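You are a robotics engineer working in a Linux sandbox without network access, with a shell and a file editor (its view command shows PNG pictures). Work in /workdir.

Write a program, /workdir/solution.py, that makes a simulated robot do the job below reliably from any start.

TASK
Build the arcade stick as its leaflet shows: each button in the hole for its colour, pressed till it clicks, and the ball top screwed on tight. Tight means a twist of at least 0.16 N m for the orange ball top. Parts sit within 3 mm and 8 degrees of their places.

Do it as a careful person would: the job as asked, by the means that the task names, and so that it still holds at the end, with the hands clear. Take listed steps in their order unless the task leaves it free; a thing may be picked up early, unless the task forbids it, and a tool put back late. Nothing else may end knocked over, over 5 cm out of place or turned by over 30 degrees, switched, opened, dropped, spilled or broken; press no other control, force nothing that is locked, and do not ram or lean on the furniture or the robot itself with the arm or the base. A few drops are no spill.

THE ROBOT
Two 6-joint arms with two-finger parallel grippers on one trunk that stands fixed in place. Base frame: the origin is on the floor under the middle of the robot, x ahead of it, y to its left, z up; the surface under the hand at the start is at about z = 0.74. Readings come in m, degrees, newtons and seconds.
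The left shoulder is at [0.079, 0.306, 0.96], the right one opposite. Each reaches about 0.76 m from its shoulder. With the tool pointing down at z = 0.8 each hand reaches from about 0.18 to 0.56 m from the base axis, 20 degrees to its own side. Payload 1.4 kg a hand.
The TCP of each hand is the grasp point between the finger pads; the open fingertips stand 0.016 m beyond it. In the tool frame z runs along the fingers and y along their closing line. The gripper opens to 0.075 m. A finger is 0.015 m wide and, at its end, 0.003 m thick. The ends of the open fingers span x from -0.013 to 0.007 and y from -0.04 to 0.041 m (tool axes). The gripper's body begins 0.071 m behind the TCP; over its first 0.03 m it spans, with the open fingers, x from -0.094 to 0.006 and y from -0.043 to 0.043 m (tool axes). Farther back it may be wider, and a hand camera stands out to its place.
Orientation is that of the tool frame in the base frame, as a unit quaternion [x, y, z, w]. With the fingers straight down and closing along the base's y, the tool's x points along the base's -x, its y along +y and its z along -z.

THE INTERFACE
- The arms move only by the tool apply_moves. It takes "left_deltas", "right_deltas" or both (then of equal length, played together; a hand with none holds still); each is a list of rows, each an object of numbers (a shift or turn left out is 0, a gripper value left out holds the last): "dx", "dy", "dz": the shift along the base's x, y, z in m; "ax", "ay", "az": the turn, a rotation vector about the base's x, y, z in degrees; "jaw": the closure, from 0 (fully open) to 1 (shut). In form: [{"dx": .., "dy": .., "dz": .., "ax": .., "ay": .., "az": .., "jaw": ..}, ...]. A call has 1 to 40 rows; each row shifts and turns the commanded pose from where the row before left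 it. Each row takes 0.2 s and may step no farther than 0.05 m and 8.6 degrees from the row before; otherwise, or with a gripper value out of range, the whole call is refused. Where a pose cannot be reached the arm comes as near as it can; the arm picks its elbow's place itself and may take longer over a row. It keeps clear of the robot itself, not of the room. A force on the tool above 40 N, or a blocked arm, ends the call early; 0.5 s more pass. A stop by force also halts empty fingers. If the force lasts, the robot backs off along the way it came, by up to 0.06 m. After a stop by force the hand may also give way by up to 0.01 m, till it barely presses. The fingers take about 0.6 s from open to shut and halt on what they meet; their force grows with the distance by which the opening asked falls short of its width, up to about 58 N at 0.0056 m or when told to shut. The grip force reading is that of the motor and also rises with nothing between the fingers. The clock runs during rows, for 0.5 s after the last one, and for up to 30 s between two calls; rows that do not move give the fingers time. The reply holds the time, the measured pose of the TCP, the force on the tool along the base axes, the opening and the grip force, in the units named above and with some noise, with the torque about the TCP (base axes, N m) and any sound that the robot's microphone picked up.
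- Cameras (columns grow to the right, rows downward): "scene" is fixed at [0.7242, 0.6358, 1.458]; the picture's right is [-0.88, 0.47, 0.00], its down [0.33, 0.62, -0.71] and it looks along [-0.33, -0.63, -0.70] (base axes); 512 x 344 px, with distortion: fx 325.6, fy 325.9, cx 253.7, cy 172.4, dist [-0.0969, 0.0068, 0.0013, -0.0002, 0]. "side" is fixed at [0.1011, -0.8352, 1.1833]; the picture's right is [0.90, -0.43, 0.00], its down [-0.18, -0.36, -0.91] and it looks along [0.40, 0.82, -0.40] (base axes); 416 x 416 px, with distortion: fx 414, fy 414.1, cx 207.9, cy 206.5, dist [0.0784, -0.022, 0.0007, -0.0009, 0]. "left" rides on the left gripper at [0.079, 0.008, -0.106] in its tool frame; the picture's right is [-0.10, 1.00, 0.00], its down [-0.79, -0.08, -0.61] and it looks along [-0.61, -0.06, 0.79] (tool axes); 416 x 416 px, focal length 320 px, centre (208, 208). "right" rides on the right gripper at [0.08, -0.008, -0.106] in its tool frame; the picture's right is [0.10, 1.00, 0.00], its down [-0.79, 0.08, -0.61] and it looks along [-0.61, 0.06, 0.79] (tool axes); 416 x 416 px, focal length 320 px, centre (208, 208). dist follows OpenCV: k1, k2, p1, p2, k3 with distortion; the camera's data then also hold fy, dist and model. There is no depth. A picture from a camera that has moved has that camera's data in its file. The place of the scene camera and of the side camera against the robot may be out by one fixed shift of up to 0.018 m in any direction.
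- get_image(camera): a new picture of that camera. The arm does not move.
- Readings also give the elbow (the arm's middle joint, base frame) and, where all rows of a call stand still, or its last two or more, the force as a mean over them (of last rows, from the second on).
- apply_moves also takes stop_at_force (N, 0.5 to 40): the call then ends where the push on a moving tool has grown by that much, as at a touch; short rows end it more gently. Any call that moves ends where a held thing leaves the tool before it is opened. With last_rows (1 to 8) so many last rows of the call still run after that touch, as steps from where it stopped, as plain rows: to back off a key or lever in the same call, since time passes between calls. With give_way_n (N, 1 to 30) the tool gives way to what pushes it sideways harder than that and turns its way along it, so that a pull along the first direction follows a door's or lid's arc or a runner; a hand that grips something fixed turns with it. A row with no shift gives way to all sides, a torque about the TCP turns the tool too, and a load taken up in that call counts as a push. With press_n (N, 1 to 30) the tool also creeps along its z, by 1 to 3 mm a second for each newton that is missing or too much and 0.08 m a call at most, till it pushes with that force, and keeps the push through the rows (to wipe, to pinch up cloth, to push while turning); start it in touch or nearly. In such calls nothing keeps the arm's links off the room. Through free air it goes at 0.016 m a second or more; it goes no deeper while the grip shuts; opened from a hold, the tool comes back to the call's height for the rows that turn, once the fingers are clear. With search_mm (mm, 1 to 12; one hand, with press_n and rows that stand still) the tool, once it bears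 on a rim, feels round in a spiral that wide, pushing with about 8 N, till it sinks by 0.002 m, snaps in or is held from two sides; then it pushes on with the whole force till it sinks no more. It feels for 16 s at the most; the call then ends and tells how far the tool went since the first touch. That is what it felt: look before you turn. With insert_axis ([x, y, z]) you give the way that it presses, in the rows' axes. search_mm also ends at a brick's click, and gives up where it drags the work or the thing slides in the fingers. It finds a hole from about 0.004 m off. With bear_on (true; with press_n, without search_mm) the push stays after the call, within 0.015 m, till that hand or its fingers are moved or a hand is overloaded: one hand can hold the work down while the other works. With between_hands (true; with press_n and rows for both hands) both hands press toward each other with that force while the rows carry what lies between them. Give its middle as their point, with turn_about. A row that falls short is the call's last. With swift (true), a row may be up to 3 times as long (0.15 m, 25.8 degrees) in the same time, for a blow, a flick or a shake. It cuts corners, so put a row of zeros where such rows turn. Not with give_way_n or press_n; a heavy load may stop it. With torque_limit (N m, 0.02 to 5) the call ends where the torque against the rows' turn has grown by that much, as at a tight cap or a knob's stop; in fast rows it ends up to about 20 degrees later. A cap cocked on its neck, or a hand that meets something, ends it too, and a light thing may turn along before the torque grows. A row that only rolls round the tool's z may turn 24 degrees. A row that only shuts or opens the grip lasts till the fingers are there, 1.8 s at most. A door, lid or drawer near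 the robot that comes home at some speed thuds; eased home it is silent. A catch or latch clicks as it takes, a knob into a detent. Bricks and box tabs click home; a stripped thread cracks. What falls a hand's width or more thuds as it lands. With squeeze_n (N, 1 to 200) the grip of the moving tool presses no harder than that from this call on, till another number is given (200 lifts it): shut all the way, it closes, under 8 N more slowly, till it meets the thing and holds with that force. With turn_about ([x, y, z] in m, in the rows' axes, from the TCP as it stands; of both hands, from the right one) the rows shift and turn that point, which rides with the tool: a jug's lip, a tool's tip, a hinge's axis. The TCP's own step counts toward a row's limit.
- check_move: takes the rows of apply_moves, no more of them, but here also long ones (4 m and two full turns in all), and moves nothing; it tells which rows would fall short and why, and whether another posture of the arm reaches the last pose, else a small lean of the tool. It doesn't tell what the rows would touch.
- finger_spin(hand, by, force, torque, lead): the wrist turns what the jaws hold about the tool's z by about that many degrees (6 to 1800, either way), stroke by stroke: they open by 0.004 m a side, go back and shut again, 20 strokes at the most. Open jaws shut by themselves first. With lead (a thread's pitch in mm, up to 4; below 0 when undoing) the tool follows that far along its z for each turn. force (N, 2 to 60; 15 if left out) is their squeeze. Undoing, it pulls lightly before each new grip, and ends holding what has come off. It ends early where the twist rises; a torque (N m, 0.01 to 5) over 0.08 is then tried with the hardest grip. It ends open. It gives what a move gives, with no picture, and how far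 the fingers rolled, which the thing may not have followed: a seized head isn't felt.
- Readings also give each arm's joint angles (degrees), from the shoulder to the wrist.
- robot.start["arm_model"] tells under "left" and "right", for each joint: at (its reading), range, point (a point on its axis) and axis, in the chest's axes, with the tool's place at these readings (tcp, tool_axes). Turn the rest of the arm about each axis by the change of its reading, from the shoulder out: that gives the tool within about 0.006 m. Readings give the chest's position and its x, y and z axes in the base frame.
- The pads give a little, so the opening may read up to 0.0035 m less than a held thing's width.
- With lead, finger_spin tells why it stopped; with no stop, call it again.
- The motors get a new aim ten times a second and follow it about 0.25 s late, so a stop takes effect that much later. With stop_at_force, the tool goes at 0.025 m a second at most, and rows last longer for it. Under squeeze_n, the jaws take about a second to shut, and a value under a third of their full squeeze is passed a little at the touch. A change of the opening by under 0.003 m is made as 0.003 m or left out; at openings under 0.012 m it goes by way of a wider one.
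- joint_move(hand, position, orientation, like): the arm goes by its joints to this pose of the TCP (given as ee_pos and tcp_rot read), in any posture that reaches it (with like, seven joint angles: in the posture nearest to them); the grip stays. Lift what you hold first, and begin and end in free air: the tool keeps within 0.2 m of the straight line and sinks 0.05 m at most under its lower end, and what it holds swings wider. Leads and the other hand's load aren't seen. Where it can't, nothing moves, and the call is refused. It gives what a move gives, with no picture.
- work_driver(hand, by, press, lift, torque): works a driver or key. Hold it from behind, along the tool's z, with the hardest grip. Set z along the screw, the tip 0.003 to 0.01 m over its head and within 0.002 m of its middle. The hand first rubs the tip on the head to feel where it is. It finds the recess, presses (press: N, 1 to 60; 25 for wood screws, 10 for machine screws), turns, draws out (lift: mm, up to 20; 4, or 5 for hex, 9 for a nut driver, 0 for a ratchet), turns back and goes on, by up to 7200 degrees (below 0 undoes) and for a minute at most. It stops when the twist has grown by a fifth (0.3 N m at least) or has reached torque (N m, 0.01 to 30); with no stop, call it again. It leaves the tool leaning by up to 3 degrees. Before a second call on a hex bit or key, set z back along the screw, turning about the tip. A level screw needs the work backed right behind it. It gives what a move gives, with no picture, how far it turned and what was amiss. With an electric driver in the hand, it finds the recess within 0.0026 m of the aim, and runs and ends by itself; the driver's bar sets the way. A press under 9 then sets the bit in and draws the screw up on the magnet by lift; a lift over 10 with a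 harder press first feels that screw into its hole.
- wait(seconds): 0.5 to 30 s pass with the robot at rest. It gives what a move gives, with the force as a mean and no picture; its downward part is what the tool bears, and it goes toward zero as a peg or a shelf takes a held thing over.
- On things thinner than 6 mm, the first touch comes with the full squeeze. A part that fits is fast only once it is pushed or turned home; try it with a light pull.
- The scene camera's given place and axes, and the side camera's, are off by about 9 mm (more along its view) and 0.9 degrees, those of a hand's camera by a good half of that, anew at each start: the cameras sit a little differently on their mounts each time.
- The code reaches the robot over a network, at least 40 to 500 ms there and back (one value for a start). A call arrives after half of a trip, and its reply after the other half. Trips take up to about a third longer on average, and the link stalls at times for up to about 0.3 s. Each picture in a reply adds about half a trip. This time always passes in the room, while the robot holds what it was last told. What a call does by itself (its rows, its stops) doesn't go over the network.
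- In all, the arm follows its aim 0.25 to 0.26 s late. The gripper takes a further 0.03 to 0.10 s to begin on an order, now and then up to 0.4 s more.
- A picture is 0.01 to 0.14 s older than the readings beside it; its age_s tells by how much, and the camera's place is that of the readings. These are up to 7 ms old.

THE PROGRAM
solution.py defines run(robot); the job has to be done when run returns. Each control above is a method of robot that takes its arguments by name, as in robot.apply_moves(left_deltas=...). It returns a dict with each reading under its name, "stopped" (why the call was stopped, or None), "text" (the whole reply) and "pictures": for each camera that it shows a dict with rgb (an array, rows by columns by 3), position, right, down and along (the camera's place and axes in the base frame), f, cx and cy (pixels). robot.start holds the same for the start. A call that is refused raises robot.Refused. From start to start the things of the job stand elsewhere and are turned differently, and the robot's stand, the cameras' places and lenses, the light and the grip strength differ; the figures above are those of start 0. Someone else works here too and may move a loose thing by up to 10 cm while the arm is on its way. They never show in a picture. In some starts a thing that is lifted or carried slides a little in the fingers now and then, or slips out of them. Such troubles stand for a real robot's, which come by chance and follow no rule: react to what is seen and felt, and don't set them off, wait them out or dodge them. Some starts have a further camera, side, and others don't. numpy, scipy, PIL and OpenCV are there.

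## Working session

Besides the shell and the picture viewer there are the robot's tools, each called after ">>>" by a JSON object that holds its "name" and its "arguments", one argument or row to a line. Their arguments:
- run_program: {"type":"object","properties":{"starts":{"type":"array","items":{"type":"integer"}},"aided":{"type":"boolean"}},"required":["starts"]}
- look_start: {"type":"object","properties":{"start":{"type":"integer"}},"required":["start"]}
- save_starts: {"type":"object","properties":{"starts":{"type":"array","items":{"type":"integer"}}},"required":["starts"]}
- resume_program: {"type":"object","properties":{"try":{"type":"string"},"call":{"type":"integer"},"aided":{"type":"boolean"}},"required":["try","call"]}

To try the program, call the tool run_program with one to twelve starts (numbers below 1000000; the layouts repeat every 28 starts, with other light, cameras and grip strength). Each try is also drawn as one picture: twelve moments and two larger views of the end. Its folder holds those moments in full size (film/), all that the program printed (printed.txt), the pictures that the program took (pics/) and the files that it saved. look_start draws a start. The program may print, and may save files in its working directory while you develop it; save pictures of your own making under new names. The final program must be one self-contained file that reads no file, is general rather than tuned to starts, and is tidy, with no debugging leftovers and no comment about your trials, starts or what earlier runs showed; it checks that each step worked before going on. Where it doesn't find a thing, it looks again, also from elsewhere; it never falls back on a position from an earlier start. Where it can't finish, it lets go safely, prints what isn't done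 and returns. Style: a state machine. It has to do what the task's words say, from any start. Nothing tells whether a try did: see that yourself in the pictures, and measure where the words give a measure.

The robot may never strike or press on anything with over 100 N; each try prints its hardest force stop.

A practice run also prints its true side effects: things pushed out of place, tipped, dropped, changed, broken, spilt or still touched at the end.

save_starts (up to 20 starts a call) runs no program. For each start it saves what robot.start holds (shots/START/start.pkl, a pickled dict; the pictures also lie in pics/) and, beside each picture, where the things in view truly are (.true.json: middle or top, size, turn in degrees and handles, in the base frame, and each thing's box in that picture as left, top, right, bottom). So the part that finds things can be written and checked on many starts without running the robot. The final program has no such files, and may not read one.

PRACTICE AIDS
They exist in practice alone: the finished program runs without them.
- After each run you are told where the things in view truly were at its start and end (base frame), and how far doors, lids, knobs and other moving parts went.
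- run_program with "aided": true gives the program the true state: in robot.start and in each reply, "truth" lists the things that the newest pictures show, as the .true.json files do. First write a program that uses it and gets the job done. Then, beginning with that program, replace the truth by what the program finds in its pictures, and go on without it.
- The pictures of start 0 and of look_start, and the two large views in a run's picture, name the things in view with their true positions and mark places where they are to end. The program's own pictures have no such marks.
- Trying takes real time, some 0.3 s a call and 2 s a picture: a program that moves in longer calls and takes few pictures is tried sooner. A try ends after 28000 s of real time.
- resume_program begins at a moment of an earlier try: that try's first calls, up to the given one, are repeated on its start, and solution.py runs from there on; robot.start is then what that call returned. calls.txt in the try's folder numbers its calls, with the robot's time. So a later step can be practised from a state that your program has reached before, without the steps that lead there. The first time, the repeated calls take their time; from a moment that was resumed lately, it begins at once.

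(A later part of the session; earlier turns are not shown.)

```bash
cd /workdir && cat src/m2b_parts.py src/m2c_search.py
```

```text
# -- the parts; each has its origin in the middle of its foot, and z up

INNER_WEIGHT = 0.3      # of an edge within a part's outline, which shade may wipe out


class Shape:
    """What the parts' shapes share: how they can be held, and which poses of them look alike."""

    stands, lies = (0.0,), ()      # the tilts at which it rests on an end, and on its side
    slants = np.zeros(1)           # by which the pads may be out of level as they take it

    def __init__(self, width, height, grip, holds, pitches, spins, reversible=False):
        """A hold is: where along x, how far beyond the TCP (both mm) and how unwelcome it is."""
        self.width, self.height, self.middle, self.reversible = width, height, grip * UP, reversible
        self.grasps = np.array([tool_pose([along * MM, 0, grip], 0, pitch) @ shift(z=-beyond * MM)
                                for along, beyond, _ in holds for pitch in pitches * DEG])
        self.grasp_costs = np.repeat([cost for _, _, cost in holds], len(pitches))
        self.head = self           # what shows of it once it is fitted
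        self.likes = turn('z', np.linspace(0, 2 * np.pi, spins, endpoint=False))
        if reversible:
            self.likes = np.vstack([self.likes, shift(z=height) @ turn('y', np.pi) @ self.likes])

    def resting(self, pose, level):
        """The pose, raised or lowered till the part lies on that level."""
        return shift(z=level - carry(pose, self.hull())[..., 2].min(-1)) @ pose


class Turned(Shape):
    """A part that is round about its z, given by its outline (radius, height; mm) from the foot up."""

    faces = (1, 1, 0)              # the axes that span the directions in which pads can lie on it

    def __init__(self, outline, grip, bore=0.0, smooth=()):
        self.outline, self.bore = np.array(outline, float) * MM, bore * MM
        self.radius, height = self.outline.max(0)
        super().__init__(2 * self.radius, height, grip * MM, [(0, 9, 0), (0, 12, 2), (0, 14.5, 5)],
                         np.arange(-180, 180, 5), spins=24, reversible=bore > 0)
        rims = [circle(r, z, max(int(r * 2.4 / MM), 24))
                for r, z in [*self.outline, (self.bore, 0), (self.bore, height)] if r > MM]
        sharp = np.concatenate([np.full(len(rim), k not in smooth) for k, rim in enumerate(rims)])
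        self.rims = np.vstack(rims), unit(np.cross(UP, np.vstack(rims))), sharp

    def solids(self, pose):
        return [drum(pose, max(r0, r1), z0, z1)
                for (r0, z0), (r1, z1) in zip(self.outline, self.outline[1:]) if z1 - z0 > MM / 2]

    def hull(self):
        return np.vstack([circle(r, z, 16) for r, z in self.outline])

    def blocks(self, points, directions):
        """Whether the part lies in the way from each point along its direction."""
        way = points[:, None] + directions[:, None] * np.geomspace(0.7, 45, 30)[:, None] * MM
        radius, heights = length(way[..., :2]), self.outline[:, 1]
        outer = np.interp(way[..., 2], heights + 1e-9 * np.arange(len(heights)), self.outline[:, 0],
                          left=0, right=0)
        return ((radius < outer - 0.05 * MM) & (radius > self.bore + 0.05 * MM)).any(1)

    def edges(self, eye):
        """Points, tangents and weights of the edges seen from a place in the part's frame."""
        points, tangents, sharp = self.rims
        for (r0, z0), (r1, z1) in zip(self.outline, self.outline[1:]):
            if r0 == r1 and z1 - z0 > 3 * MM and length(eye[:2]) > 1.5 * r0:
                heights = np.linspace(z0 + MM, z1 - MM, int((z1 - z0) / (2 * MM)))
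                angles = bearing(eye) + np.array([-1, 1]) * np.arccos(r0 / length(eye[:2]))
                sides = np.array([(r0 * np.cos(a), r0 * np.sin(a), z) for a in angles for z in heights])
                points, tangents = np.vstack([points, sides]), np.vstack([tangents, 0 * sides + UP])
                sharp = np.r_[sharp, np.ones(len(sides), bool)]
        toward = unit(eye - points)
        inner = self.blocks(points, -toward)
        seen = ~self.blocks(points, toward) & (sharp | ~inner)
        return points[seen], tangents[seen], np.where(inner, INNER_WEIGHT, 1)[seen]


class Ball(Turned):
    """A ball with a flat round its threaded hole."""

    faces = (1, 1, 1)

    def __init__(self, radius, middle):
        angles = np.r_[np.arcsin(-middle / radius), np.arange(-45, 91, 15) * DEG]
        super().__init__(np.c_[radius * np.cos(angles), middle + radius * np.sin(angles)], middle)

    def edges(self, eye):
        toward = eye - self.middle
        sine = self.radius / length(toward)
        frame = Rotation.align_vectors([toward], [UP])[0].as_matrix()
        limb = circle(self.radius * np.sqrt(1 - sine ** 2), self.radius * sine, 60)
        return limb @ frame.T + self.middle, unit(np.cross(UP, limb)) @ frame.T, np.ones(60)


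class Bar(Shape):
    """A block that is held across its y, given by its sizes and the rounding of its top (mm)."""

    faces, slants = (0, 1, 0), np.array([0, -3, 3, -6, 6]) * DEG

    def __init__(self, sizes, rounding):
        self.half, self.rounding = np.array(sizes) * MM / 2, rounding * MM
        super().__init__(*2 * self.half[1:], 1.25 * self.half[2],
                         [(along, 10, (along / 30) ** 2) for along in range(-90, 91, 15)],
                         np.arange(-45, 46, 5), spins=2)

    def solids(self, pose):
        return [Solid(pose @ shift(z=self.half[2]), tuple(self.half))]

    def hull(self):
        x, y, z = self.half
        return np.array(list(itertools.product(np.linspace(-x, x, 12), (-y, y), (0, 2 * z))))

    def edges(self, eye):
        """Only the outline: the rounded edges within it do not show."""
        points, tangents, eye = [], [], eye - self.half[2] * UP
        for axis, across in enumerate(([1, 2], [0, 2], [0, 1])):
            count = int(np.clip(self.half[axis] / (1.5 * MM), 4, 40))
            for signs in itertools.product((-1, 1), repeat=2):
                rounding = self.rounding * (axis == 2 or signs[1] > 0)
                middle = (self.half[across] - rounding) * signs
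                toward = (eye[across] - middle) @ [1, 1j]
                angles = np.angle(toward) + np.array([-1, 1]) * np.arccos(min(rounding / abs(toward), 1))
                normals = np.c_[np.cos(angles), np.sin(angles)]
                for normal in normals[(normals * signs > 0).all(1)]:
                    line = np.zeros((count, 3))
                    line[:, across] = middle + rounding * normal
                    line[:, axis] = np.linspace(-1, 1, count) * (self.half[axis] - self.rounding)
                    points.append(line + self.half[2] * UP)
                    tangents.append(np.tile(np.eye(3)[axis], (count, 1)))
        points = np.vstack(points)
        return points, np.vstack(tangents), np.ones(len(points))


def button_shape(body, flange, cap):
    head = [(flange, 21), (flange, 23.8), (cap, 25.6), (cap, 29.9), (cap / 2, 32.2), (0, 33)]
    shape = Turned([(body, 0), (body, 21)] + head, grip=22.5, smooth=(1, 6))
    shape.head = Turned(head, grip=22.5, smooth=(4,))
    shape.stands, shape.lies = (0.0, np.pi), (np.arctan2(21, flange - body),)
    return shape


BIG_BUTTON = button_shape(14.25, 17.05, 12.55)
SMALL_BUTTON = button_shape(11.5, 13.9, 9.5)
COVER = Turned([(7.05, 0), (7.05, 31.2)], grip=23, bore=4.8)
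COVER.lies = (np.pi / 2,)
WASHER = Turned([(21.1, 0), (21.1, 2.5)], grip=1.25, bore=7.8)
BALL = Ball(17.5, 15.5)
REST = Bar((220, 40, 17), 5)


def edge_field(view):
    """For each pixel, the direction (as a doubled angle) and the clearness of its colour edge."""
    if view.field is None:
        smooth = cv2.GaussianBlur(view.rgb, (0, 0), 0.8)
        across, down = (cv2.Sobel(smooth, cv2.CV_32F, *order) / 8 for order in ((1, 0), (0, 1)))
        power = (across ** 2 + down ** 2).sum(2)
        floor = 4 * np.median(power) + (0.025 * smooth.mean(2)) ** 2
        field = np.dstack([(across ** 2 - down ** 2).sum(2), 2 * (across * down).sum(2)])
        view.field = field / (power + floor)[..., None]
    return view.field


def seen_edges(view, shape, pose):
    """The part's edges that the view shows: points on the part, pixels, normals and weights."""
    points, tangents, weights = shape.edges(carry(invert(pose), view.eye[None])[0])
    places = carry(pose, points)
    pixels, normals = normals_of(view, places, tangents @ pose[:3, :3].T)
    seen = view.shows(pixels, 2)
    if view.arm:
        local = carry(invert(view.tool), places)
        seen |= ((abs(local[:, 1]) < view.opening / 2 + 2 * MM) & view.shows(pixels, 2, BY_THING)
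                 & (pixels[:, 1] < 0.8 * view.size[1]))
    return points[seen], pixels[seen], normals[seen], weights[seen]


def doubled(normals):
    return np.c_[normals[:, 0] ** 2 - normals[:, 1] ** 2, 2 * normals[:, 0] * normals[:, 1]]


def edge_score(view, shape, pose):
    """How well (up to 1) the picture bears out the part's edges."""
    _, pixels, normals, weights = seen_edges(view, shape, pose)
    if len(pixels) < 8:
        return 0.0
    field = sample(edge_field(view), pixels[None], cv2.INTER_LINEAR)[0]
    return float((field * doubled(normals)).sum(1) @ weights / (weights.sum() + 3))


def lock_on_part(view, shape, guess, draws):
    """Tries poses of a part within the guess; returns those whose edges best meet the picture's."""
    origin, doubt = guess.pose[:3, 3], guess.doubt
    along = unit(origin - view.eye)
    across = doubt[:3] - np.outer(along, along @ doubt[:3])
    spread = np.linalg.norm(across, 2) * view.focal[0] / length(origin - view.eye)
    slide = int(np.clip(3 * spread, 2, 45))
    field = np.pad(edge_field(view), [(slide, slide)] * 2 + [(0, 0)])
    windows = np.lib.stride_tricks.sliding_window_view(field, (2 * slide + 1,) * 2, (0, 1))
    offsets = np.arange(-slide, slide + 1)
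    far = 0.008 * (offsets[:, None] ** 2 + offsets ** 2) / max(spread, 1) ** 2
    steps = np.random.default_rng(0).normal(size=(draws, doubt.shape[1])) * 1.2
    steps[0] = 0
    results = []
    for step, pose in zip(steps, displaced(guess.pose, steps @ doubt.T)):
        pose[:3, 3] = origin + along * ((pose[:3, 3] - origin) @ along)
        points, tangents, weights = shape.edges(carry(invert(pose), view.eye[None])[0])
        pixels, normals = normals_of(view, carry(pose, points), tangents @ pose[:3, :3].T)
        inside = view.frames(pixels, 0)
        if inside.sum() < 8:
            continue
        u, v = np.rint(pixels[inside]).astype(int).T
        pattern = doubled(normals[inside]) * weights[inside, None] / (weights[inside].sum() + 3)
        score = np.einsum('nkij,nk->ij', windows[v, u], pattern.astype(np.float32))
        score = score - far - 0.002 * (step ** 2).sum()
        row, column = np.unravel_index(score.argmax(), score.shape)
        middle = pixels[inside].mean(0)
        old, new = view.rays([middle, middle + [column - slide, row - slide]])
        reach = length(carry(pose, points[inside]) - view.eye).mean()
        results.append((score.max(), shift(*(new - old) * reach) @ pose))
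    return [pose for _, pose in sorted(results, key=lambda result: -result[0])[:1 + draws // 15][:3]]


def edge_finder(shape):
    def find_edges(view, pose, reach):
        points, pixels, normals, _ = seen_edges(view, shape, pose)
        if not len(points):
            return Edges(points, pixels, normals, 0)
        offsets = np.arange(-reach - 1.5, reach + 1.51, 0.5)
        values = profiles(view.rgb, pixels, normals, offsets)
        steps = length(values[:, 4:] - values[:, :-4])
        offsets = offsets[2:-2]
        summit = (steps >= np.roll(steps, 1, 1)) & (steps >= np.roll(steps, -1, 1))
        summit[:, [0, -1]] = False
        best = (steps * summit * np.exp(-0.7 * (offsets / reach) ** 2)).argmax(1)
        _, offset = peaks(steps * (abs(offsets - offsets[best, None]) < 0.6), offsets)
        found = pixels + offset[:, None] * normals
        field = sample(edge_field(view), found[None], cv2.INTER_LINEAR)[0]
        good = summit.any(1) & ((field * doubled(normals)).sum(1) > 0.25)
        return Edges(points[good], found[good], normals[good], len(good))
    return find_edges


def fit_part(view, shape, guess, draws=30, blur=np.zeros((6, 0))):
    """The pose of a part that is expected within the guess, with its edge score.

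    The columns of blur are steps by which the camera's own pose makes the part seem off. Besides,
    a part's distance is told by its size, which glare and softness make look a little off.
    """
    size = np.r_[(guess.pose[:3, 3] - view.eye) * 0.2 * MM / max(shape.width, shape.height), 0, 0, 0]
    blur = Guess(guess.pose, size[:, None]).widened(blur).doubt
    starts = lock_on_part(view, shape, guess.widened(blur), draws) or [guess.pose]
    fits = [fit_model([view], guess, edge_finder(shape), (2.5, 2, 1.5, 1.5), start, blur) for start in starts]
    for fit in fits:
        fit.score = edge_score(view, shape, fit.seen)
    return max(fits, key=lambda fit: fit.score - 0.004 * fit.surprise ** 2)
# ---------------------------------------------------------------------------------------------
# Searching the table

CELL = 5 * MM
MAP_CORNER = np.array([-0.2, -1.06])
MAP_POINTS = MAP_CORNER + CELL * np.moveaxis(np.mgrid[:230, :425], 0, -1)


def from_above(view, image, height):
    """An image of the view laid out on the map at some height, and which cells the view shows."""
    points = np.dstack([MAP_POINTS, np.full(MAP_POINTS.shape[:2], height)])
    pixels = view.project(points)
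    shown = view.shows(pixels, 3) & (unit(view.eye - points)[..., 2] > np.sin(17 * DEG))
    return sample(image, pixels, cv2.INTER_LINEAR), shown


def case_patterns(yaw):
    """What the case looks like on the map: its outline, its holes and its stripes.

    Each pattern is a pair of regions, of which the first is the warmer or the lighter one.
    """
    local = CELL * np.moveaxis(np.mgrid[-42:43, -42:43], 0, -1) @ turn('z', yaw)[:2, :2]
    edge = (abs(local) - CASE_HALF).max(-1)
    holes = np.min([length(local - middle) - radius for middle, radius in RINGS[:-1]], 0)
    stripes = np.max(abs(local - [55 * MM, 86 * MM]) - [80 * MM, 7 * MM], -1)
    inside = (edge < -6 * MM) & (stripes > 6 * MM)
    return [((edge > 4 * MM) & (edge < 24 * MM), inside & (edge > -26 * MM)),
            (inside & (holes > -2 * MM) & (holes < 16 * MM), holes < -6 * MM),
            (stripes < 0, inside & (stripes < 24 * MM))]


def case_matches(view):
    """For each yaw, the pose at which the view looks most like the case, after its score (up to 3)."""
    colour, shown = from_above(view, np.log(view.rgb + 6), TABLE + CASE_HEIGHT)
    if shown.sum() < 1500:
        return []
    rows, columns_ = np.nonzero(shown)
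    window = np.s_[rows.min():rows.max() + 1, columns_.min():columns_.max() + 1]
    colour, shown = colour[window], np.float32(shown[window])
    warmth, light = (np.dstack([shown, shown * image, shown * image ** 2])
                     for image in (colour[..., 0] - colour[..., 2], colour.mean(2)))
    matches = []
    for yaw in np.arange(0, 360, 7.5) * DEG:
        score = 0
        for image, regions in zip((warmth, light, warmth), case_patterns(yaw)):
            count, first, second = np.moveaxis(
                [cv2.filter2D(image, -1, np.float32(region / region.sum()),
                              borderType=cv2.BORDER_CONSTANT) for region in regions], -1, 0)
            mean = first / (count + 1e-3)
            spread = np.maximum(second / (count + 1e-3) - mean ** 2, 0).sum(0)
            step = mean[0] - mean[1]
            score = score + count.min(0) * step / np.sqrt(step ** 2 + 2 * spread + 0.01)
        cell = np.unravel_index(score.argmax(), score.shape)
        matches.append((score[cell], shift(*MAP_POINTS[window][cell], TABLE + CASE_HEIGHT) @ turn('z', yaw)))
    return matches


def case_candidates(views):
    """Poses at which the views seem to show the case, the likeliest first."""
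    matches, poses = [], []
    for view in views:
        matches = sorted(matches + case_matches(view), key=lambda match: -match[0])
        if matches and matches[0][0] > 2.2:
            break
    for _, pose in matches:
        if all(length(step_between(pose, other) / np.repeat([0.04, 20 * DEG], 3)) > 1 for other in poses):
            poses.append(pose)
    return poses
```

```bash
cd /workdir && cat src/m2_see.py; cat wrap.py; cat lg.py; cat tr.py; cat tt.py; cat ed.py
```

```text
# ---------------------------------------------------------------------------------------------
# Pictures, and fitting models to them

BY_HAND, BY_THING = 1, 2       # marks for what is hidden in a picture


def camera_pose(picture):
    axes = np.transpose([picture['right'], picture['down'], picture['along']])
    return rigid(Rotation.from_matrix(axes).as_matrix(), picture['position'])


class View:
    """A picture with the pose of its camera; from a hand camera, also with the arm's state."""

    def __init__(self, picture, arm=None):
        self.rgb = np.asarray(picture['rgb'], np.float32)
        self.grey = self.rgb.mean(2)
        self.size = np.array(self.grey.shape[::-1])
        self.focal = np.array([picture['f'], picture.get('fy', picture['f'])])
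        self.centre = np.array([picture['cx'], picture['cy']]) - 0.5
        self.distortion = np.array(picture.get('dist', np.zeros(5)), float)
        self.pose, self.arm = camera_pose(picture), arm
        self.hidden, self.field = np.zeros(self.grey.shape, np.uint8), None
        if arm:
            self.q = arm.chain.inverse(self.pose @ invert(arm.given_mount))
            self.opening = arm.opening
            self.relocate()

    def relocate(self):
        """Takes the camera's pose from the arm's error model, and masks the hand."""
        self.pose = self.arm.camera(self.q)
        self.hidden[:] = 0
        self.hide((carry(self.tool, piece) for piece in hand_pieces(self.opening)), BY_HAND)

    @property
    def tool(self):
        return self.pose @ invert(self.arm.mount())

    @property
    def eye(self):
        return self.pose[:3, 3]

    def project(self, points):
        """Pixels of points; those behind the camera land far outside the picture."""
        local = (points - self.eye) @ self.pose[:3, :3]
        flat = local[..., :2] / np.maximum(local[..., 2:], 0.2 * length(local)[..., None])
        if self.distortion.any():
            k1, k2, p1, p2, k3 = self.distortion
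            x, y = flat[..., 0], flat[..., 1]
            r = np.minimum(x * x + y * y, 1.5)
            gain = 1 + r * (k1 + r * (k2 + r * k3))
            flat = np.stack([x * gain + 2 * p1 * x * y + p2 * (r + 2 * x * x),
                             y * gain + 2 * p2 * x * y + p1 * (r + 2 * y * y)], -1)
        return flat * self.focal + self.centre

    def rays(self, pixels):
        matrix = np.array([[self.focal[0], 0, self.centre[0]], [0, self.focal[1], self.centre[1]],
                           [0, 0, 1]])
        flat = cv2.undistortPoints(np.reshape(pixels, (-1, 1, 2)).astype(float), matrix,
                                   self.distortion)[:, 0]
        return unit(np.c_[flat, np.ones(len(flat))] @ self.pose[:3, :3].T)

    def on_level(self, pixels, height):
        rays = self.rays(pixels)
        return self.eye + rays * (height - self.eye[2]) / np.minimum(rays[:, 2:], -1e-3)

    def hide(self, pieces, mark):
        """Masks the outlines of convex pieces."""
        for piece in pieces:
            hull = cv2.convexHull(np.rint(self.project(piece) * 8).astype(np.int32))
            cv2.fillConvexPoly(self.hidden, hull, mark, shift=3)

    def without(self, pieces):
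        """The same view with further pieces masked."""
        view = copy.copy(self)
        view.hidden = self.hidden.copy()
        view.hide(pieces, BY_THING)
        return view

    def frames(self, pixels, margin):
        return ((pixels >= margin) & (pixels <= self.size - 1 - margin)).all(-1)

    def shows(self, pixels, margin, mark=BY_HAND):
        """Whether pixels lie in the picture and clear of what is masked, from that mark on."""
        mask = cv2.dilate(self.hidden, np.ones((2 * margin + 1, 2 * margin + 1), np.uint8))
        u, v = np.moveaxis(np.rint(np.clip(pixels, 0, self.size - 1)).astype(int), -1, 0)
        return self.frames(pixels, margin) & (mask[v, u] < mark)


def sample(image, pixels, smooth=cv2.INTER_CUBIC):
    """The image at an array (n x m x 2) of pixels."""
    return cv2.remap(image, pixels.astype(np.float32), None, smooth,
                     borderMode=cv2.BORDER_REPLICATE)


def profiles(image, pixels, normals, offsets):
    """The image across edges, at offsets along their normals, averaged a little along the edges."""
    across = pixels[:, None] + offsets[..., None] * normals[:, None]
    along = (normals[:, ::-1] * [1, -1])[:, None]
    return sum(sample(image, across + k * along) for k in (-1, 0, 1)) / 3


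def peaks(score, offsets):
    """For each row of scores, the index of its peak and the offset there, between the steps."""
    index = np.clip(score.argmax(1), 1, len(offsets) - 2)
    before, at, after = (score[np.arange(len(index)), index + k] for k in (-1, 0, 1))
    fraction = np.clip(0.5 * (before - after) / np.minimum(before - 2 * at + after, -1e-9), -1, 1)
    return index, offsets[index] + fraction * (offsets[1] - offsets[0])


def normals_of(view, points, tangents):
    """Pixels of points on lines, and the lines' normals in the picture."""
    pixels = view.project(points)
    along = unit(view.project(points + 1e-4 * tangents) - pixels)
    return pixels, along[:, ::-1] * [1, -1]


@dataclass
class Edges:
    """Model points, the pixels where their edges were found, and how many were looked for."""
    points: np.ndarray
    pixels: np.ndarray
    normals: np.ndarray
    sought: int


@dataclass
class Fit(Guess):
    seen: np.ndarray       # the pose as it looks, with the picture's bias
    matched: int
    sought: int
    surprise: float        # how many standard deviations the pose lies from the guess
    score: float = 0.0

    @property
    def share(self):
        return self.matched / max(self.sought, 1)


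def fit_model(views, guess, find_edges, reaches, start=None, bias=np.zeros((6, 0))):
    """Fits a model's pose to pictures.

    find_edges(view, pose, reach) looks for the model's edges within so many pixels; it begins
    at start, if that is given. The columns of bias are steps by which the model may seem off.
    """
    pose, doubt = guess.pose if start is None else start, np.c_[guess.doubt, bias]
    count, scales = doubt.shape[1], np.r_[[1 / MM] * 3, [0.5 / DEG] * 3]
    x = np.linalg.lstsq(np.vstack([doubt * scales[:, None], 0.1 * np.eye(count)]),
                        np.r_[step_between(guess.pose, pose) * scales, np.zeros(count)], None)[0]
    for reach in reaches:
        found = [(view, find_edges(view, pose, reach)) for view in views]
        for scale in (reach / 2, reach / 4, max(reach / 8, 0.35)):
            trials = displaced(guess.pose, (x + 1e-3 * np.eye(count + 1, count, -1)) @ doubt.T)
            misses = np.concatenate([((view.project(carry(trials, edges.points)) - edges.pixels)
                                      * edges.normals).sum(-1) for view, edges in found], 1)
            miss, slope = misses[0], (misses[1:] - misses[0]) / 1e-3
            weighted = slope / (1 + (miss / scale) ** 2) / max(scale, 0.6) ** 2
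            information = weighted @ slope.T + np.eye(count)
            x = x - np.linalg.solve(information, weighted @ miss + x)
        pose = displaced(guess.pose, doubt @ x)
    own = guess.doubt.shape[1]
    return Fit(displaced(guess.pose, guess.doubt @ x[:own]),
               guess.doubt @ np.linalg.cholesky(np.linalg.inv(information)[:own, :own]), pose,
               int((abs(miss) < 0.8).sum()), sum(edges.sought for _, edges in found), length(x))


# -- the fingers

def finger_points(points, opening):
    """Points of a finger (mm; y from its pad outward) for both fingers, in the tool's frame."""
    points = np.array(points, float) * MM + [0, opening / 2, 0]
    return [points, points * [1, -1, 1]]


def hand_pieces(opening):
    """Convex pieces that cover the hand as its camera sees it."""
    tip = [(6, 0, 15.5), (-6, 0, 15.5), (6, 3, 15), (-6, 3, 15), (-10.6, 0, 10), (6, 8.6, -16),
           (6, 0, -16), (-30.3, 0, -20)]
    root = [(6, 8.6, -16), (6, 0, -16), (-30.3, 0, -20), (6, 14.5, -28), (6, 24, -50),
            (6, 32, -72), (6, -2, -72), (-65, 0, -72)]
    body = box_corners((-94, -60, -100), (6, 60, -62)) * MM
    return finger_points(tip, opening) + finger_points(root, opening) + [body]


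FINGER_EDGES = [((-30.3, 0, -20), (-10.6, 0, 10), 14), ((-3, 0, 15), (4, 0, 15), 3),
                ((6, 3.8, 8), (6, 8.6, -16), 14), ((5.85, 14.5, -28), (6.3, 23.2, -50), 8)]


def find_finger_edges(view, pose, reach):
    """The outline of the dark fingers against what is brighter."""
    local = np.vstack([np.linspace(a, b, n) for a, b, n in FINGER_EDGES])
    tangents = np.vstack([np.tile(unit(np.subtract(b, a)), (n, 1)) for a, b, n in FINGER_EDGES])
    points = np.vstack(finger_points(local, view.opening))
    tangents = np.vstack([tangents, tangents * [-1, 1, -1]])
    pixels, normals = normals_of(view, carry(pose, points), tangents @ pose[:3, :3].T)
    offsets = np.arange(-reach - 1, reach + 1.01, 0.25)
    values = profiles(view.grey, pixels, normals, offsets)
    rise = values[:, 8:] - values[:, :-8]
    _, offset = peaks(rise, offsets[4:-4])
    good = rise.max(1) > 8
    return Edges(points[good], (pixels + offset[:, None] * normals)[good], normals[good], len(good))


# -- the case

def case_lines():
    """Points along the light lines printed on the case, with their tangents and widths."""
    rows = []
    for (x, y), radius in RINGS:
        angle = np.linspace(0, 2 * np.pi, int(radius / (0.6 * MM)), endpoint=False)
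        c, s, zero = np.cos(angle), np.sin(angle), 0 * angle
        rows.append(np.c_[x + radius * c, y + radius * s, zero, -s, c, zero, zero + 1.2 * MM])
    for first, last, y, width in STRIPES:
        rows.append([(x, y, 0, 1, 0, 0, width) for x in np.arange(first + 5 * MM, last - 4 * MM, 9 * MM)])
    rows = np.vstack(rows)
    return rows[:, :3], rows[:, 3:6], rows[:, 6]


CASE_LINES = case_lines()


def find_case_lines(view, pose, reach):
    points, tangents, widths = CASE_LINES
    places, tangents = carry(pose, points), tangents @ pose[:3, :3].T
    pixels, normals = normals_of(view, places, tangents)
    sideways = view.project(places + np.cross(tangents, pose[:3, 2]) * widths[:, None] / 2) - pixels
    half = np.maximum(abs((sideways * normals).sum(1)), 1.0)
    seen = view.shows(pixels, margin=4)
    if not seen.any():
        return Edges(points[seen], pixels[seen], normals[seen], 0)
    points, pixels, normals, half = points[seen], pixels[seen], normals[seen], half[seen, None]
    offsets = np.arange(-reach - 0.5, reach + 0.51, 0.5)
    a, b, c, d = (profiles(view.grey, pixels, normals, offsets + k)
                  for k in (-half - 0.8, -half + 0.8, half - 0.8, half + 0.8))
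    contrast = np.minimum(b - a, c - d) / (np.maximum(a, d) + 8)
    best, _ = peaks(np.minimum(contrast, 0.6) + 0.05 * contrast - 0.1 * abs(offsets) / reach, offsets)
    near = abs(offsets - offsets[best, None]) <= 1.5
    index, offset = peaks((b - a + c - d) * near, offsets)
    good = contrast[np.arange(len(index)), index] > 0.1
    return Edges(points[good], (pixels + offset[:, None] * normals)[good], normals[good], len(good))


def ridge_image(view):
    """High where the picture has thin, light lines."""
    light = cv2.GaussianBlur(np.log(view.grey + 8), (0, 0), 0.7)
    ridges = np.minimum(light - cv2.morphologyEx(light, cv2.MORPH_OPEN, np.ones((7, 7))), 0.5)
    return ridges * (view.hidden == 0)


def lock_on_case(view, guess):
    """Tries poses of the case within the doubt; returns those whose rings best meet light lines."""
    ridges = ridge_image(view)
    ridges = cv2.GaussianBlur(ridges, (0, 0), 2) - cv2.GaussianBlur(ridges, (0, 0), 8)
    slide, pad = 20, 64
    ridges = np.pad(cv2.resize(ridges, None, fx=0.5, fy=0.5, interpolation=cv2.INTER_AREA), pad)
    windows = np.lib.stride_tricks.sliding_window_view(ridges, (2 * slide + 1,) * 2)
    points = CASE_LINES[0][CASE_LINES[2] < 2 * MM][::2]
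    draws = np.random.default_rng(0).normal(size=(120, guess.doubt.shape[1])) * 1.3
    results = []
    for pose in displaced(guess.pose, np.vstack([0 * draws[0], draws]) @ guess.doubt.T):
        pixels = view.project(carry(pose, points))
        corner = np.rint(pixels / 2 - 0.25).astype(int) + pad - slide
        keep = ((corner >= 0) & (corner < windows.shape[1::-1])).all(1)
        if keep.sum() < 20:
            continue
        score = windows[corner[keep, 1], corner[keep, 0]].sum(0)
        v, u = np.unravel_index(score.argmax(), score.shape)
        middle = pixels[keep].mean(0)
        old, new = view.rays([middle, middle + 2 * np.array([u - slide, v - slide])])
        swing = transfer(view.eye, pose[:3, 3])[:, 3:] @ np.cross(old, new)
        results.append((score.max(), displaced(pose, swing)))
    return [pose for _, pose in sorted(results, key=lambda result: -result[0])[:3]]


@dataclass
class Sighting:
    """The camera's pose against the case, with its covariance, at some joint readings."""
    q: np.ndarray
    camera: np.ndarray
    noise: np.ndarray


def fit_case(view, case):
    """The case as a hand's view shows it, where it is expected within the guess; or None."""
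    origin = case.pose[:3, 3]
    guess = case.widened(transfer(view.eye, origin) @ view.arm.doubt(view.q))
    middle = view.on_level(view.centre, origin[2])[0]
    blur = np.linalg.norm((transfer(origin, middle) @ guess.doubt)[:3])
    if blur < 3 * MM:
        fits = [fit_model([view], guess, find_case_lines, (6, 4, 3, 2, 2))]
    else:
        fits = [fit_model([view], Guess(start, WIDE_DOUBT), find_case_lines, (6, 5, 4, 3, 2, 2))
                for start in lock_on_case(view, guess)]
    return max(fits, key=lambda fit: fit.matched, default=None)


WIDE_DOUBT = columns(*[15 * MM] * 3, *[4 * DEG] * 3)


def sight_case(view, case):
    """Measures the camera against the case, which is expected within the guess; or None."""
    fit = fit_case(view, case)
    if fit is not None:
        fit = fit_model([view], Guess(fit.pose, WIDE_DOUBT), find_case_lines, (2, 2, 2))
    if fit is None or fit.matched < 70 or fit.share < 0.65:
        return None
    doubt = np.c_[transfer(fit.pose[:3, 3], view.eye) @ fit.doubt, view.arm.play(view.q)]
    return Sighting(view.q, invert(fit.pose) @ view.pose, doubt @ doubt.T)


def fit_fingers(arm, views):
    """Measures the camera's pose on the tool from the outline of the fingers."""
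    for view in views:
        view.pose = arm.given_mount
    doubt = transfer(arm.given_mount[:3, 3], np.zeros(3)) * ERROR_SPREAD[MOUNT] * 2
    guesses = [fit_model(views, Guess(shift(*start), doubt), find_finger_edges, (20, 14, 8, 5, 3, 2, 2))
               for start in np.vstack([np.zeros(3), np.eye(3), -np.eye(3)]) * 5 * MM]
    fit = max(guesses, key=lambda f: f.matched)
    for view in views:
        view.relocate()
    if fit.share < 0.3:
        return None
    mount = invert(fit.pose) @ arm.given_mount
    doubt = np.c_[fit.doubt * np.sqrt(len(views)), columns(*[0.1 * MM] * 3, 0, 0, 0)]
    doubt = transfer(np.zeros(3), mount[:3, 3]) @ doubt
    return mount, np.linalg.inv(np.linalg.cholesky(doubt @ doubt.T))



import pickle, time, traceback, io, os
np.set_printoptions(precision=2, suppress=True, linewidth=170)
mm = lambda d: (np.array(d) * 1e3).round(1)
class Logged:
    def __init__(s, robot): s.r = robot; s.start = robot.start; s.Refused = robot.Refused; s.log = [('start', None, robot.start)]; s.off = 0
    def __getattr__(s, n):
        def f(**k):
            try: r = getattr(s.r, n)(**k)
            except s.Refused as e: s.log.append((n, k, {'text': 'REFUSED ' + str(e)})); raise
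            s.log.append((n, k, dict(r, pictures={c: {a: b for a, b in p.items() if a != 'rgb'} for c, p in r.get('pictures', {}).items()}))); return r
        return f
    def n(s): return len(s.log) - 1 + s.off
    def dump(s): pickle.dump(s.log, open('log.pkl', 'wb'))
def name_of(t):
    n = t['name']
    return n.replace('small ', '').replace('arcade ', '') if 'button' in n else next((k for k in ('shaft cover', 'dust washer', 'ball top', 'palm rest') if k in n), None)
SHARED = STEPS + [BIG_BUTTON, SMALL_BUTTON, COVER, WASHER, BALL, REST, BIG_BUTTON.head, SMALL_BUTTON.head]
class Pk(pickle.Pickler):
    def persistent_id(s, o):
        if isinstance(o, Link): return 'link'
        if isinstance(o, type) and o.__module__ == Link.__module__: return o.__name__
        if isinstance(o, (Step, Shape)): return next(k for k, x in enumerate(SHARED) if x is o)
class Up(pickle.Unpickler):
    def persistent_load(s, k): return s.link if k == 'link' else globals()[k] if isinstance(k, str) else SHARED[k]
def freeze(o): f = io.BytesIO(); Pk(f).dump(o); return f.getvalue()
def thaw(b, link): u = Up(io.BytesIO(b)); u.link = link; return u.load()
FITS, TRACE, SNAPS = [], [], {}
def note(*a): TRACE.append('%d %s' % (ROBOT.n(), ' '.join(map(str, a))))
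_look = Hand.look
def look(s): v = _look(s); v.n = ROBOT.n(); return v
Hand.look = look
_fit_part = fit_part
def fit_part(view, shape, guess, draws=30, blur=np.zeros((6, 0))):
    f = _fit_part(view, shape, guess, draws, blur)
    if STATE not in ('take_stock',): FITS.append(dict(i=getattr(view, 'n', 0), side=view.arm.side, state=STATE, pose=view.pose, tool=view.tool, opening=view.opening, shape=next(k for k, x in enumerate(SHARED) if x is shape), guess=(guess.pose, guess.doubt), blur=blur, draws=draws, fit=f.pose, doubt=f.doubt, seen=f.seen, score=f.score, surprise=f.surprise))
    return f
STATE = ''
_has = has_colour
def has_colour(view, points, colour):
    r = _has(view, points, colour)
    inside = cv2.fillConvexPoly(0 * view.hidden, cv2.convexHull(np.int32(view.project(points))), 1); around = cv2.dilate(inside, np.ones((25, 25))) - inside
    inside, around = (view.rgb[mask > view.hidden] for mask in (inside, around))
    if len(inside) and len(around): logs = np.log(np.median(inside, 0) + 8); note('   colour', colour, r, (logs[::2] - logs[1]).round(2), '%.2f' % (logs.mean() - np.log(np.percentile(around, 30) + 8)))
    return r
_follow = Arm.follow
def follow(s, path, **k):
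    r = _follow(s, path, **k)
    if r and 'torque_limit' in k:
        T = ROBOT.get_image(camera='scene').get('truth') or []
        note('   stop', r[:60], [(t['yaw'], t['foot_top_z'][0]) for t in T if 'ball' in t['name'] or 'case' in t['name']]); YAWS.append([t['yaw'] for t in T if 'ball' in t['name']])
    return r
Arm.follow = follow; YAWS = []
def traced(name):
    f = getattr(Builder, name)
    def g(s):
        global STATE
        STATE = name; n0, t0, k0 = ROBOT.n(), time.time(), len(FITS)
        if name in ('choose', 'secure', 'recover', 'bring', 'plan') or name == 'take_stock':
            d = dict(s.__dict__, views=[]); tr = s.bench.terrain
            if tr is not None:
                if not hasattr(tr, 'key'): tr.key = len(SNAPS); SNAPS['terrain', tr.key] = freeze(tr)
                s.bench.terrain = tr.key
            SNAPS[n0, name] = freeze(d); s.bench.terrain = tr
        out = ''
        try: return f(s)
        except Exception as e: out = 'SETBACK ' + str(e)[:150]; raise
        finally:
            if name == 'plan' and s.transfer and not out: out = '%s cost %.1f lean %.0f %s' % (s.transfer.arm.side, s.transfer.cost, 180 - tilt_of(s.transfer.take) / DEG, 'direct' if s.transfer.spot is None else 'spot')
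            if name == 'choose' and s.bench.steps: out = '=== ' + s.step.name + ' ' + out
            if ROBOT.n() > n0 or out: TRACE.append('%d-%d %s %.0fs %s %s' % (n0, ROBOT.n(), name, time.time() - t0, ' '.join('%.2f/%.1f' % (x['score'], x['surprise']) for x in FITS[k0:][-6:]), out))
    setattr(Builder, name, g)
for n in 'look_around find_case calibrate take_stock choose study plan make_room pick hand_over put_aside bring inspect secure press screw tick_off recover search finish'.split(): traced(n)
def verdict(b):
    T = b.link.call('get_image', camera='scene').get('truth')
    if not T: return 'no truth'
    if 'side' in ROBOT.start['pictures']: T = T + b.link.call('get_image', camera='side')['truth']
    c = next(t for t in T if 'case' in t['name']); case = shift(*c['centre'][:2], 0.796) @ turn('z', c['yaw'] * DEG); bad = []; worst = 0
    for st in STEPS:
        want = st.seat(case)[:3, 3] + st.shape.height / 2 * UP
        L = [(length(t['centre'] - want), t['tilt']) for t in T if name_of(t) == st.name]
        d, tilt = min(L, default=(9, 0))
        if d > 0.0032 or min(tilt, 180 - tilt) > 6: bad.append('%s %.0f/%d' % (st.name, d * 1e3, tilt))
        else: worst = max(worst, d)
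    return 'off: %s; worst of the rest %.1f' % (bad, worst * 1e3)
def run(robot):
    global ROBOT
    R = ROBOT = Logged(robot); t0 = time.time(); b = None
    try:
        b = main(R)
        print('calls', R.n(), 'clock %.0f' % b.link.state['clock'], 'real %.0f' % (time.time() - t0), 'setbacks', dict(b.setbacks), verdict(b), YAWS[-5:])
    finally:
        R.dump(); pickle.dump(FITS, open('fits.pkl', 'wb')); pickle.dump(SNAPS, open('snaps.pkl', 'wb')); open('trace.txt', 'w').write('\n'.join(TRACE) + '\n')
def resumed(R, run, call, name):
    S = pickle.load(open(f'/workdir/runs/{run}/snaps.pkl', 'rb')); first = pickle.load(open(f'/workdir/runs/{run}/log.pkl', 'rb'))[0][2]
    now = R.start; R.start = {**first, **now, 'pictures': first['pictures']}; R.log[0] = ('start', None, R.start); R.off = call
    b = Builder.__new__(Builder); link = Link(R); b.__dict__.update(thaw(S[call, name], link))
    if b.bench.terrain is not None: b.bench.terrain = thaw(S['terrain', b.bench.terrain], link); del b.bench.terrain.key
    return b
def go(b, state):
    first = b.look_around
    def once(): del b.look_around; return state
    b.look_around = once; b.run()
_print = print
def print(*a):
    if not str(a[0]).startswith('Fitted'): _print(*a)
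from dev import *
import json
SHARED = STEPS + [BIG_BUTTON, SMALL_BUTTON, COVER, WASHER, BALL, REST, BIG_BUTTON.head, SMALL_BUTTON.head]
def rdir(run):
    run=str(run); return sorted(glob.glob('/workdir/runs/%s*'%run if '_' not in run else '/workdir/runs/'+run))[0]
def log(run): return pickle.load(open(rdir(run)+'/log.pkl','rb'))
def extra(r): return [l.split('; the commanded')[0] for l in r['text'].split('\n') if not l.startswith(('clock','left_','right_','chest')) and 'joints allow' not in l]
import functools,os
@functools.cache
def picmap(run):
    F=sorted((f for f in glob.glob(rdir(run)+'/pics/*.png') if not os.path.basename(f).startswith('000')),key=lambda f:int(os.path.basename(f).split('_')[0]))
    N=[int(l.split()[0]) for l in open(rdir(run)+'/calls.txt') if 'get_image' in l]
    return dict(zip(N[::-1],F[::-1]))
def picture(run,i):
    f=picmap(run)[i]; return dict(json.load(open(f[:-3]+'json')),rgb=cv2.imread(f)[...,::-1].copy())
def pics(run,idx,k=1,crop=None,cols=4,name='v/a.png',gamma=0.7):
    ims=[]
    for i in idx:
        im=picture(run,i)['rgb']
        if crop: im=im[crop[1]:crop[3],crop[0]:crop[2]]
        im=(255*(up(im,k)/255.).clip(0,1)**gamma).astype(np.uint8); cv2.putText(im,str(i),(4,16),0,0.6,(255,255,0),2); ims.append(im)
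    save(name,grid(ims,cols))
class FakeArm:
    def __init__(s,m): s.m=m
    def mount(s): return s.m
def fits(run,a=0,b=10**6):
    F=[d for d in pickle.load(open(rdir(run)+'/fits.pkl','rb')) if a<=d['i']<=b]; P={}
    for d in F:
        P.setdefault(d['i'],None); P[d['i']]=P[d['i']] or picture(run,d['i'])
        v=View(P[d['i']]); v.pose=d['pose']; v.opening=d['opening']; v.arm=FakeArm(invert(d['tool'])@d['pose'])
        v.hide((carry(d['tool'],p) for p in hand_pieces(v.opening)),1); d['view']=v; d['shape']=SHARED[d['shape']]
    return F
def draw(v,shape,pose,size=300,txt='',half=None,dots=True):
    P=v.project(carry(pose,shape.hull())).clip(0,415); c=(P.min(0)+P.max(0))/2; half=half or max((P.max(0)-P.min(0)).max()*0.75,12); k=size/2/half
    M=np.array([[k,0,size/2-k*c[0]],[0,k,size/2-k*c[1]]]); im=cv2.warpAffine(v.rgb,M,(size,size),flags=cv2.INTER_CUBIC)
    im=(255*(im/max(np.percentile(im,98),1)).clip(0,1)**0.7).astype(np.uint8)
    if dots:
      for u in seen_edges(v,shape,pose)[1]: cv2.circle(im,tuple(np.rint((M@np.r_[u,1])*8).astype(int)),8,(255,0,255),-1,shift=3)
    im=np.ascontiguousarray(im[::-1,::-1]); cv2.putText(im,txt,(3,14),0,0.45,(0,255,255),1); return im
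def showfits(F,size=220,cols=7,name='v/a.png',**k):
    save(name,grid([draw(d['view'],d['shape'],d['seen'],size,'%d %s s%.2f u%.1f'%(d['i'],d['state'][:4],d['score'],d['surprise']),**k) for d in F],cols))
import io
class Up(pickle.Unpickler):
    def persistent_load(s,k): return s.link if k=='link' else getattr(C,k) if isinstance(k,str) else SHARED[k]
def thaw(b,link): u=Up(io.BytesIO(b)); u.link=link; return u.load()
def snap(run,call):
    "the builder at the last snapshot at or before the call"
    S=pickle.load(open(rdir(run)+'/snaps.pkl','rb')); L=log(run); link=Link(Fake(L[0][2]))
    key=[k for k in S if k[0]!='terrain' and k[0]<=call][-1]
    for x in L[1:key[0]+1]: link.state.update(x[2])
    b=Builder.__new__(Builder); b.__dict__.update(thaw(S[key],link))
    if b.bench.terrain is not None: b.bench.terrain=thaw(S['terrain',b.bench.terrain],link)
    b.L,b.run_name=L,run; return b
def view_at(b,i):
    side=b.L[i][1]['camera']
    for x in b.L[1:i]: b.link.state.update(x[2])
    v=View(picture(b.run_name,i),b.hands[SIDES.index(side)].arm); v.n=i; return v
if __name__=='__main__':
    cmd,run,a,b=sys.argv[1],sys.argv[2],int(sys.argv[3]),int(sys.argv[4])
    if cmd=='fits':
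        F=fits(run,a,b); best={}
        for d in F:
            if d['i'] not in best or d['score']>best[d['i']]['score']: best[d['i']]=d
        showfits(F if len(F)<=14 else list(best.values())[:28])
    if cmd=='pics': pics(run,[i for i in range(a,b+1) if i in picmap(run)][:12])
    if cmd=='calls':
        L=log(run); off=int(sys.argv[5]) if len(sys.argv)>5 else 0
        for i in range(a,b+1):
            n,k,r=L[i-off]
            if n=='apply_moves':
                h='left' if 'left_deltas' in k else 'right'; rows=k[h+'_deltas']
                print(i,h[0],len(rows),'d',np.round([1e3*sum(x[c] for x in rows) for c in ('dx','dy','dz')],1),'jaw %.2f'%rows[0]['jaw'] if 'jaw' in rows[0] else '','p',np.round(np.array(r.get(h+'_ee_pos',0))*1e3,1),'F',r.get(h+'_wrist_force'),'Tz',r.get(h+'_ft_torque',[0]*3)[2],'w %.1f'%(1e3*r.get(h+'_gripper_width',0)),*extra(r))
            else: print(i,n,*extra(r)[:1]*(n!='get_image'))
import sys,glob
# tr.py RUN [before after]: the trace round each setback
run=sys.argv[1]; a,b=(int(sys.argv[2]),int(sys.argv[3])) if len(sys.argv)>2 else (3,3)
for d in sorted(glob.glob('/workdir/runs/%s*'%run)):
    L=[l.rstrip() for l in open(d+'/trace.txt') if ' colour ' not in l or 'False' in l]
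    keep=sorted({j for i,l in enumerate(L) if 'SETBACK' in l or 'make_room' in l for j in range(max(i-a,0),min(i+b+1,len(L)))})
    if keep: print('##',d.split('/')[-1])
    for j in keep: print(('..\n' if j-1 not in keep and j!=keep[0] else '')+L[j][:170])
from lg import *
# tt.py RUN NAME a b: how the truth of a thing changes
L=log(sys.argv[1]); last={}
for i in range(int(sys.argv[3]),min(int(sys.argv[4])+1,len(L))):
    T=[(t['centre'],t['yaw'],t['tilt']) for t in L[i][2].get('truth',[]) if sys.argv[2] in t['name']] if L[i][0] in('get_image','start') else []
    for t in T:
        k=str(t[0])+str(t[2])
        if k not in last: print(i,t); last[k]=1
def sub(p, *pairs):
    p='/workdir/src/'+p if '/' not in p and p.startswith('m') else p
    s=open(p).read()
    for a,b in pairs:
        assert s.count(a)==1,(p,a,s.count(a))
        s=s.replace(a,b)
    open(p,'w').write(s)
```

```bash
cd /workdir; ls; ls runs 2>/dev/null | tail -30; df -h . | tail -1
```

```text
W.pkl
col.pkl
dev.py
e10.py
e11.py
e6.py
e7.py
e8.py
e9.py
ed.py
g1.py
g2.py
g3.py
gb.sh
lab.py
lb.sh
lg.py
old
pics
runs
shots
solution.py
src
start0
sv.py
t1.py
t10.py
t11.py
t12.py
t13.py
t14.py
t15.py
t16.py
t17.py
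t18.py
t19.py
t20.py
t21.py
t22.py
t23.py
t24.py
t25.py
t26.py
t27.py
t28.py
t29.py
t5.py
t6.py
t7.py
t8.py
t9.py
tools.py
tr.py
tt.py
v
wrap.py
023_start119
023_start121
023_start126
023_start130
023_start135
023_start138
024_start0
025_start0
026_start0
027_start0
028_start0
029_start0
030_start1
030_start2
030_start3
030_start4
030_start5
030_start6
031_start13
031_start14
031_start15
031_start16
031_start17
031_start19
031_start21
031_start24
031_start25
031_start27
031_start7
031_start9
/dev/vda        252G  4.4G   77G   6% /
```

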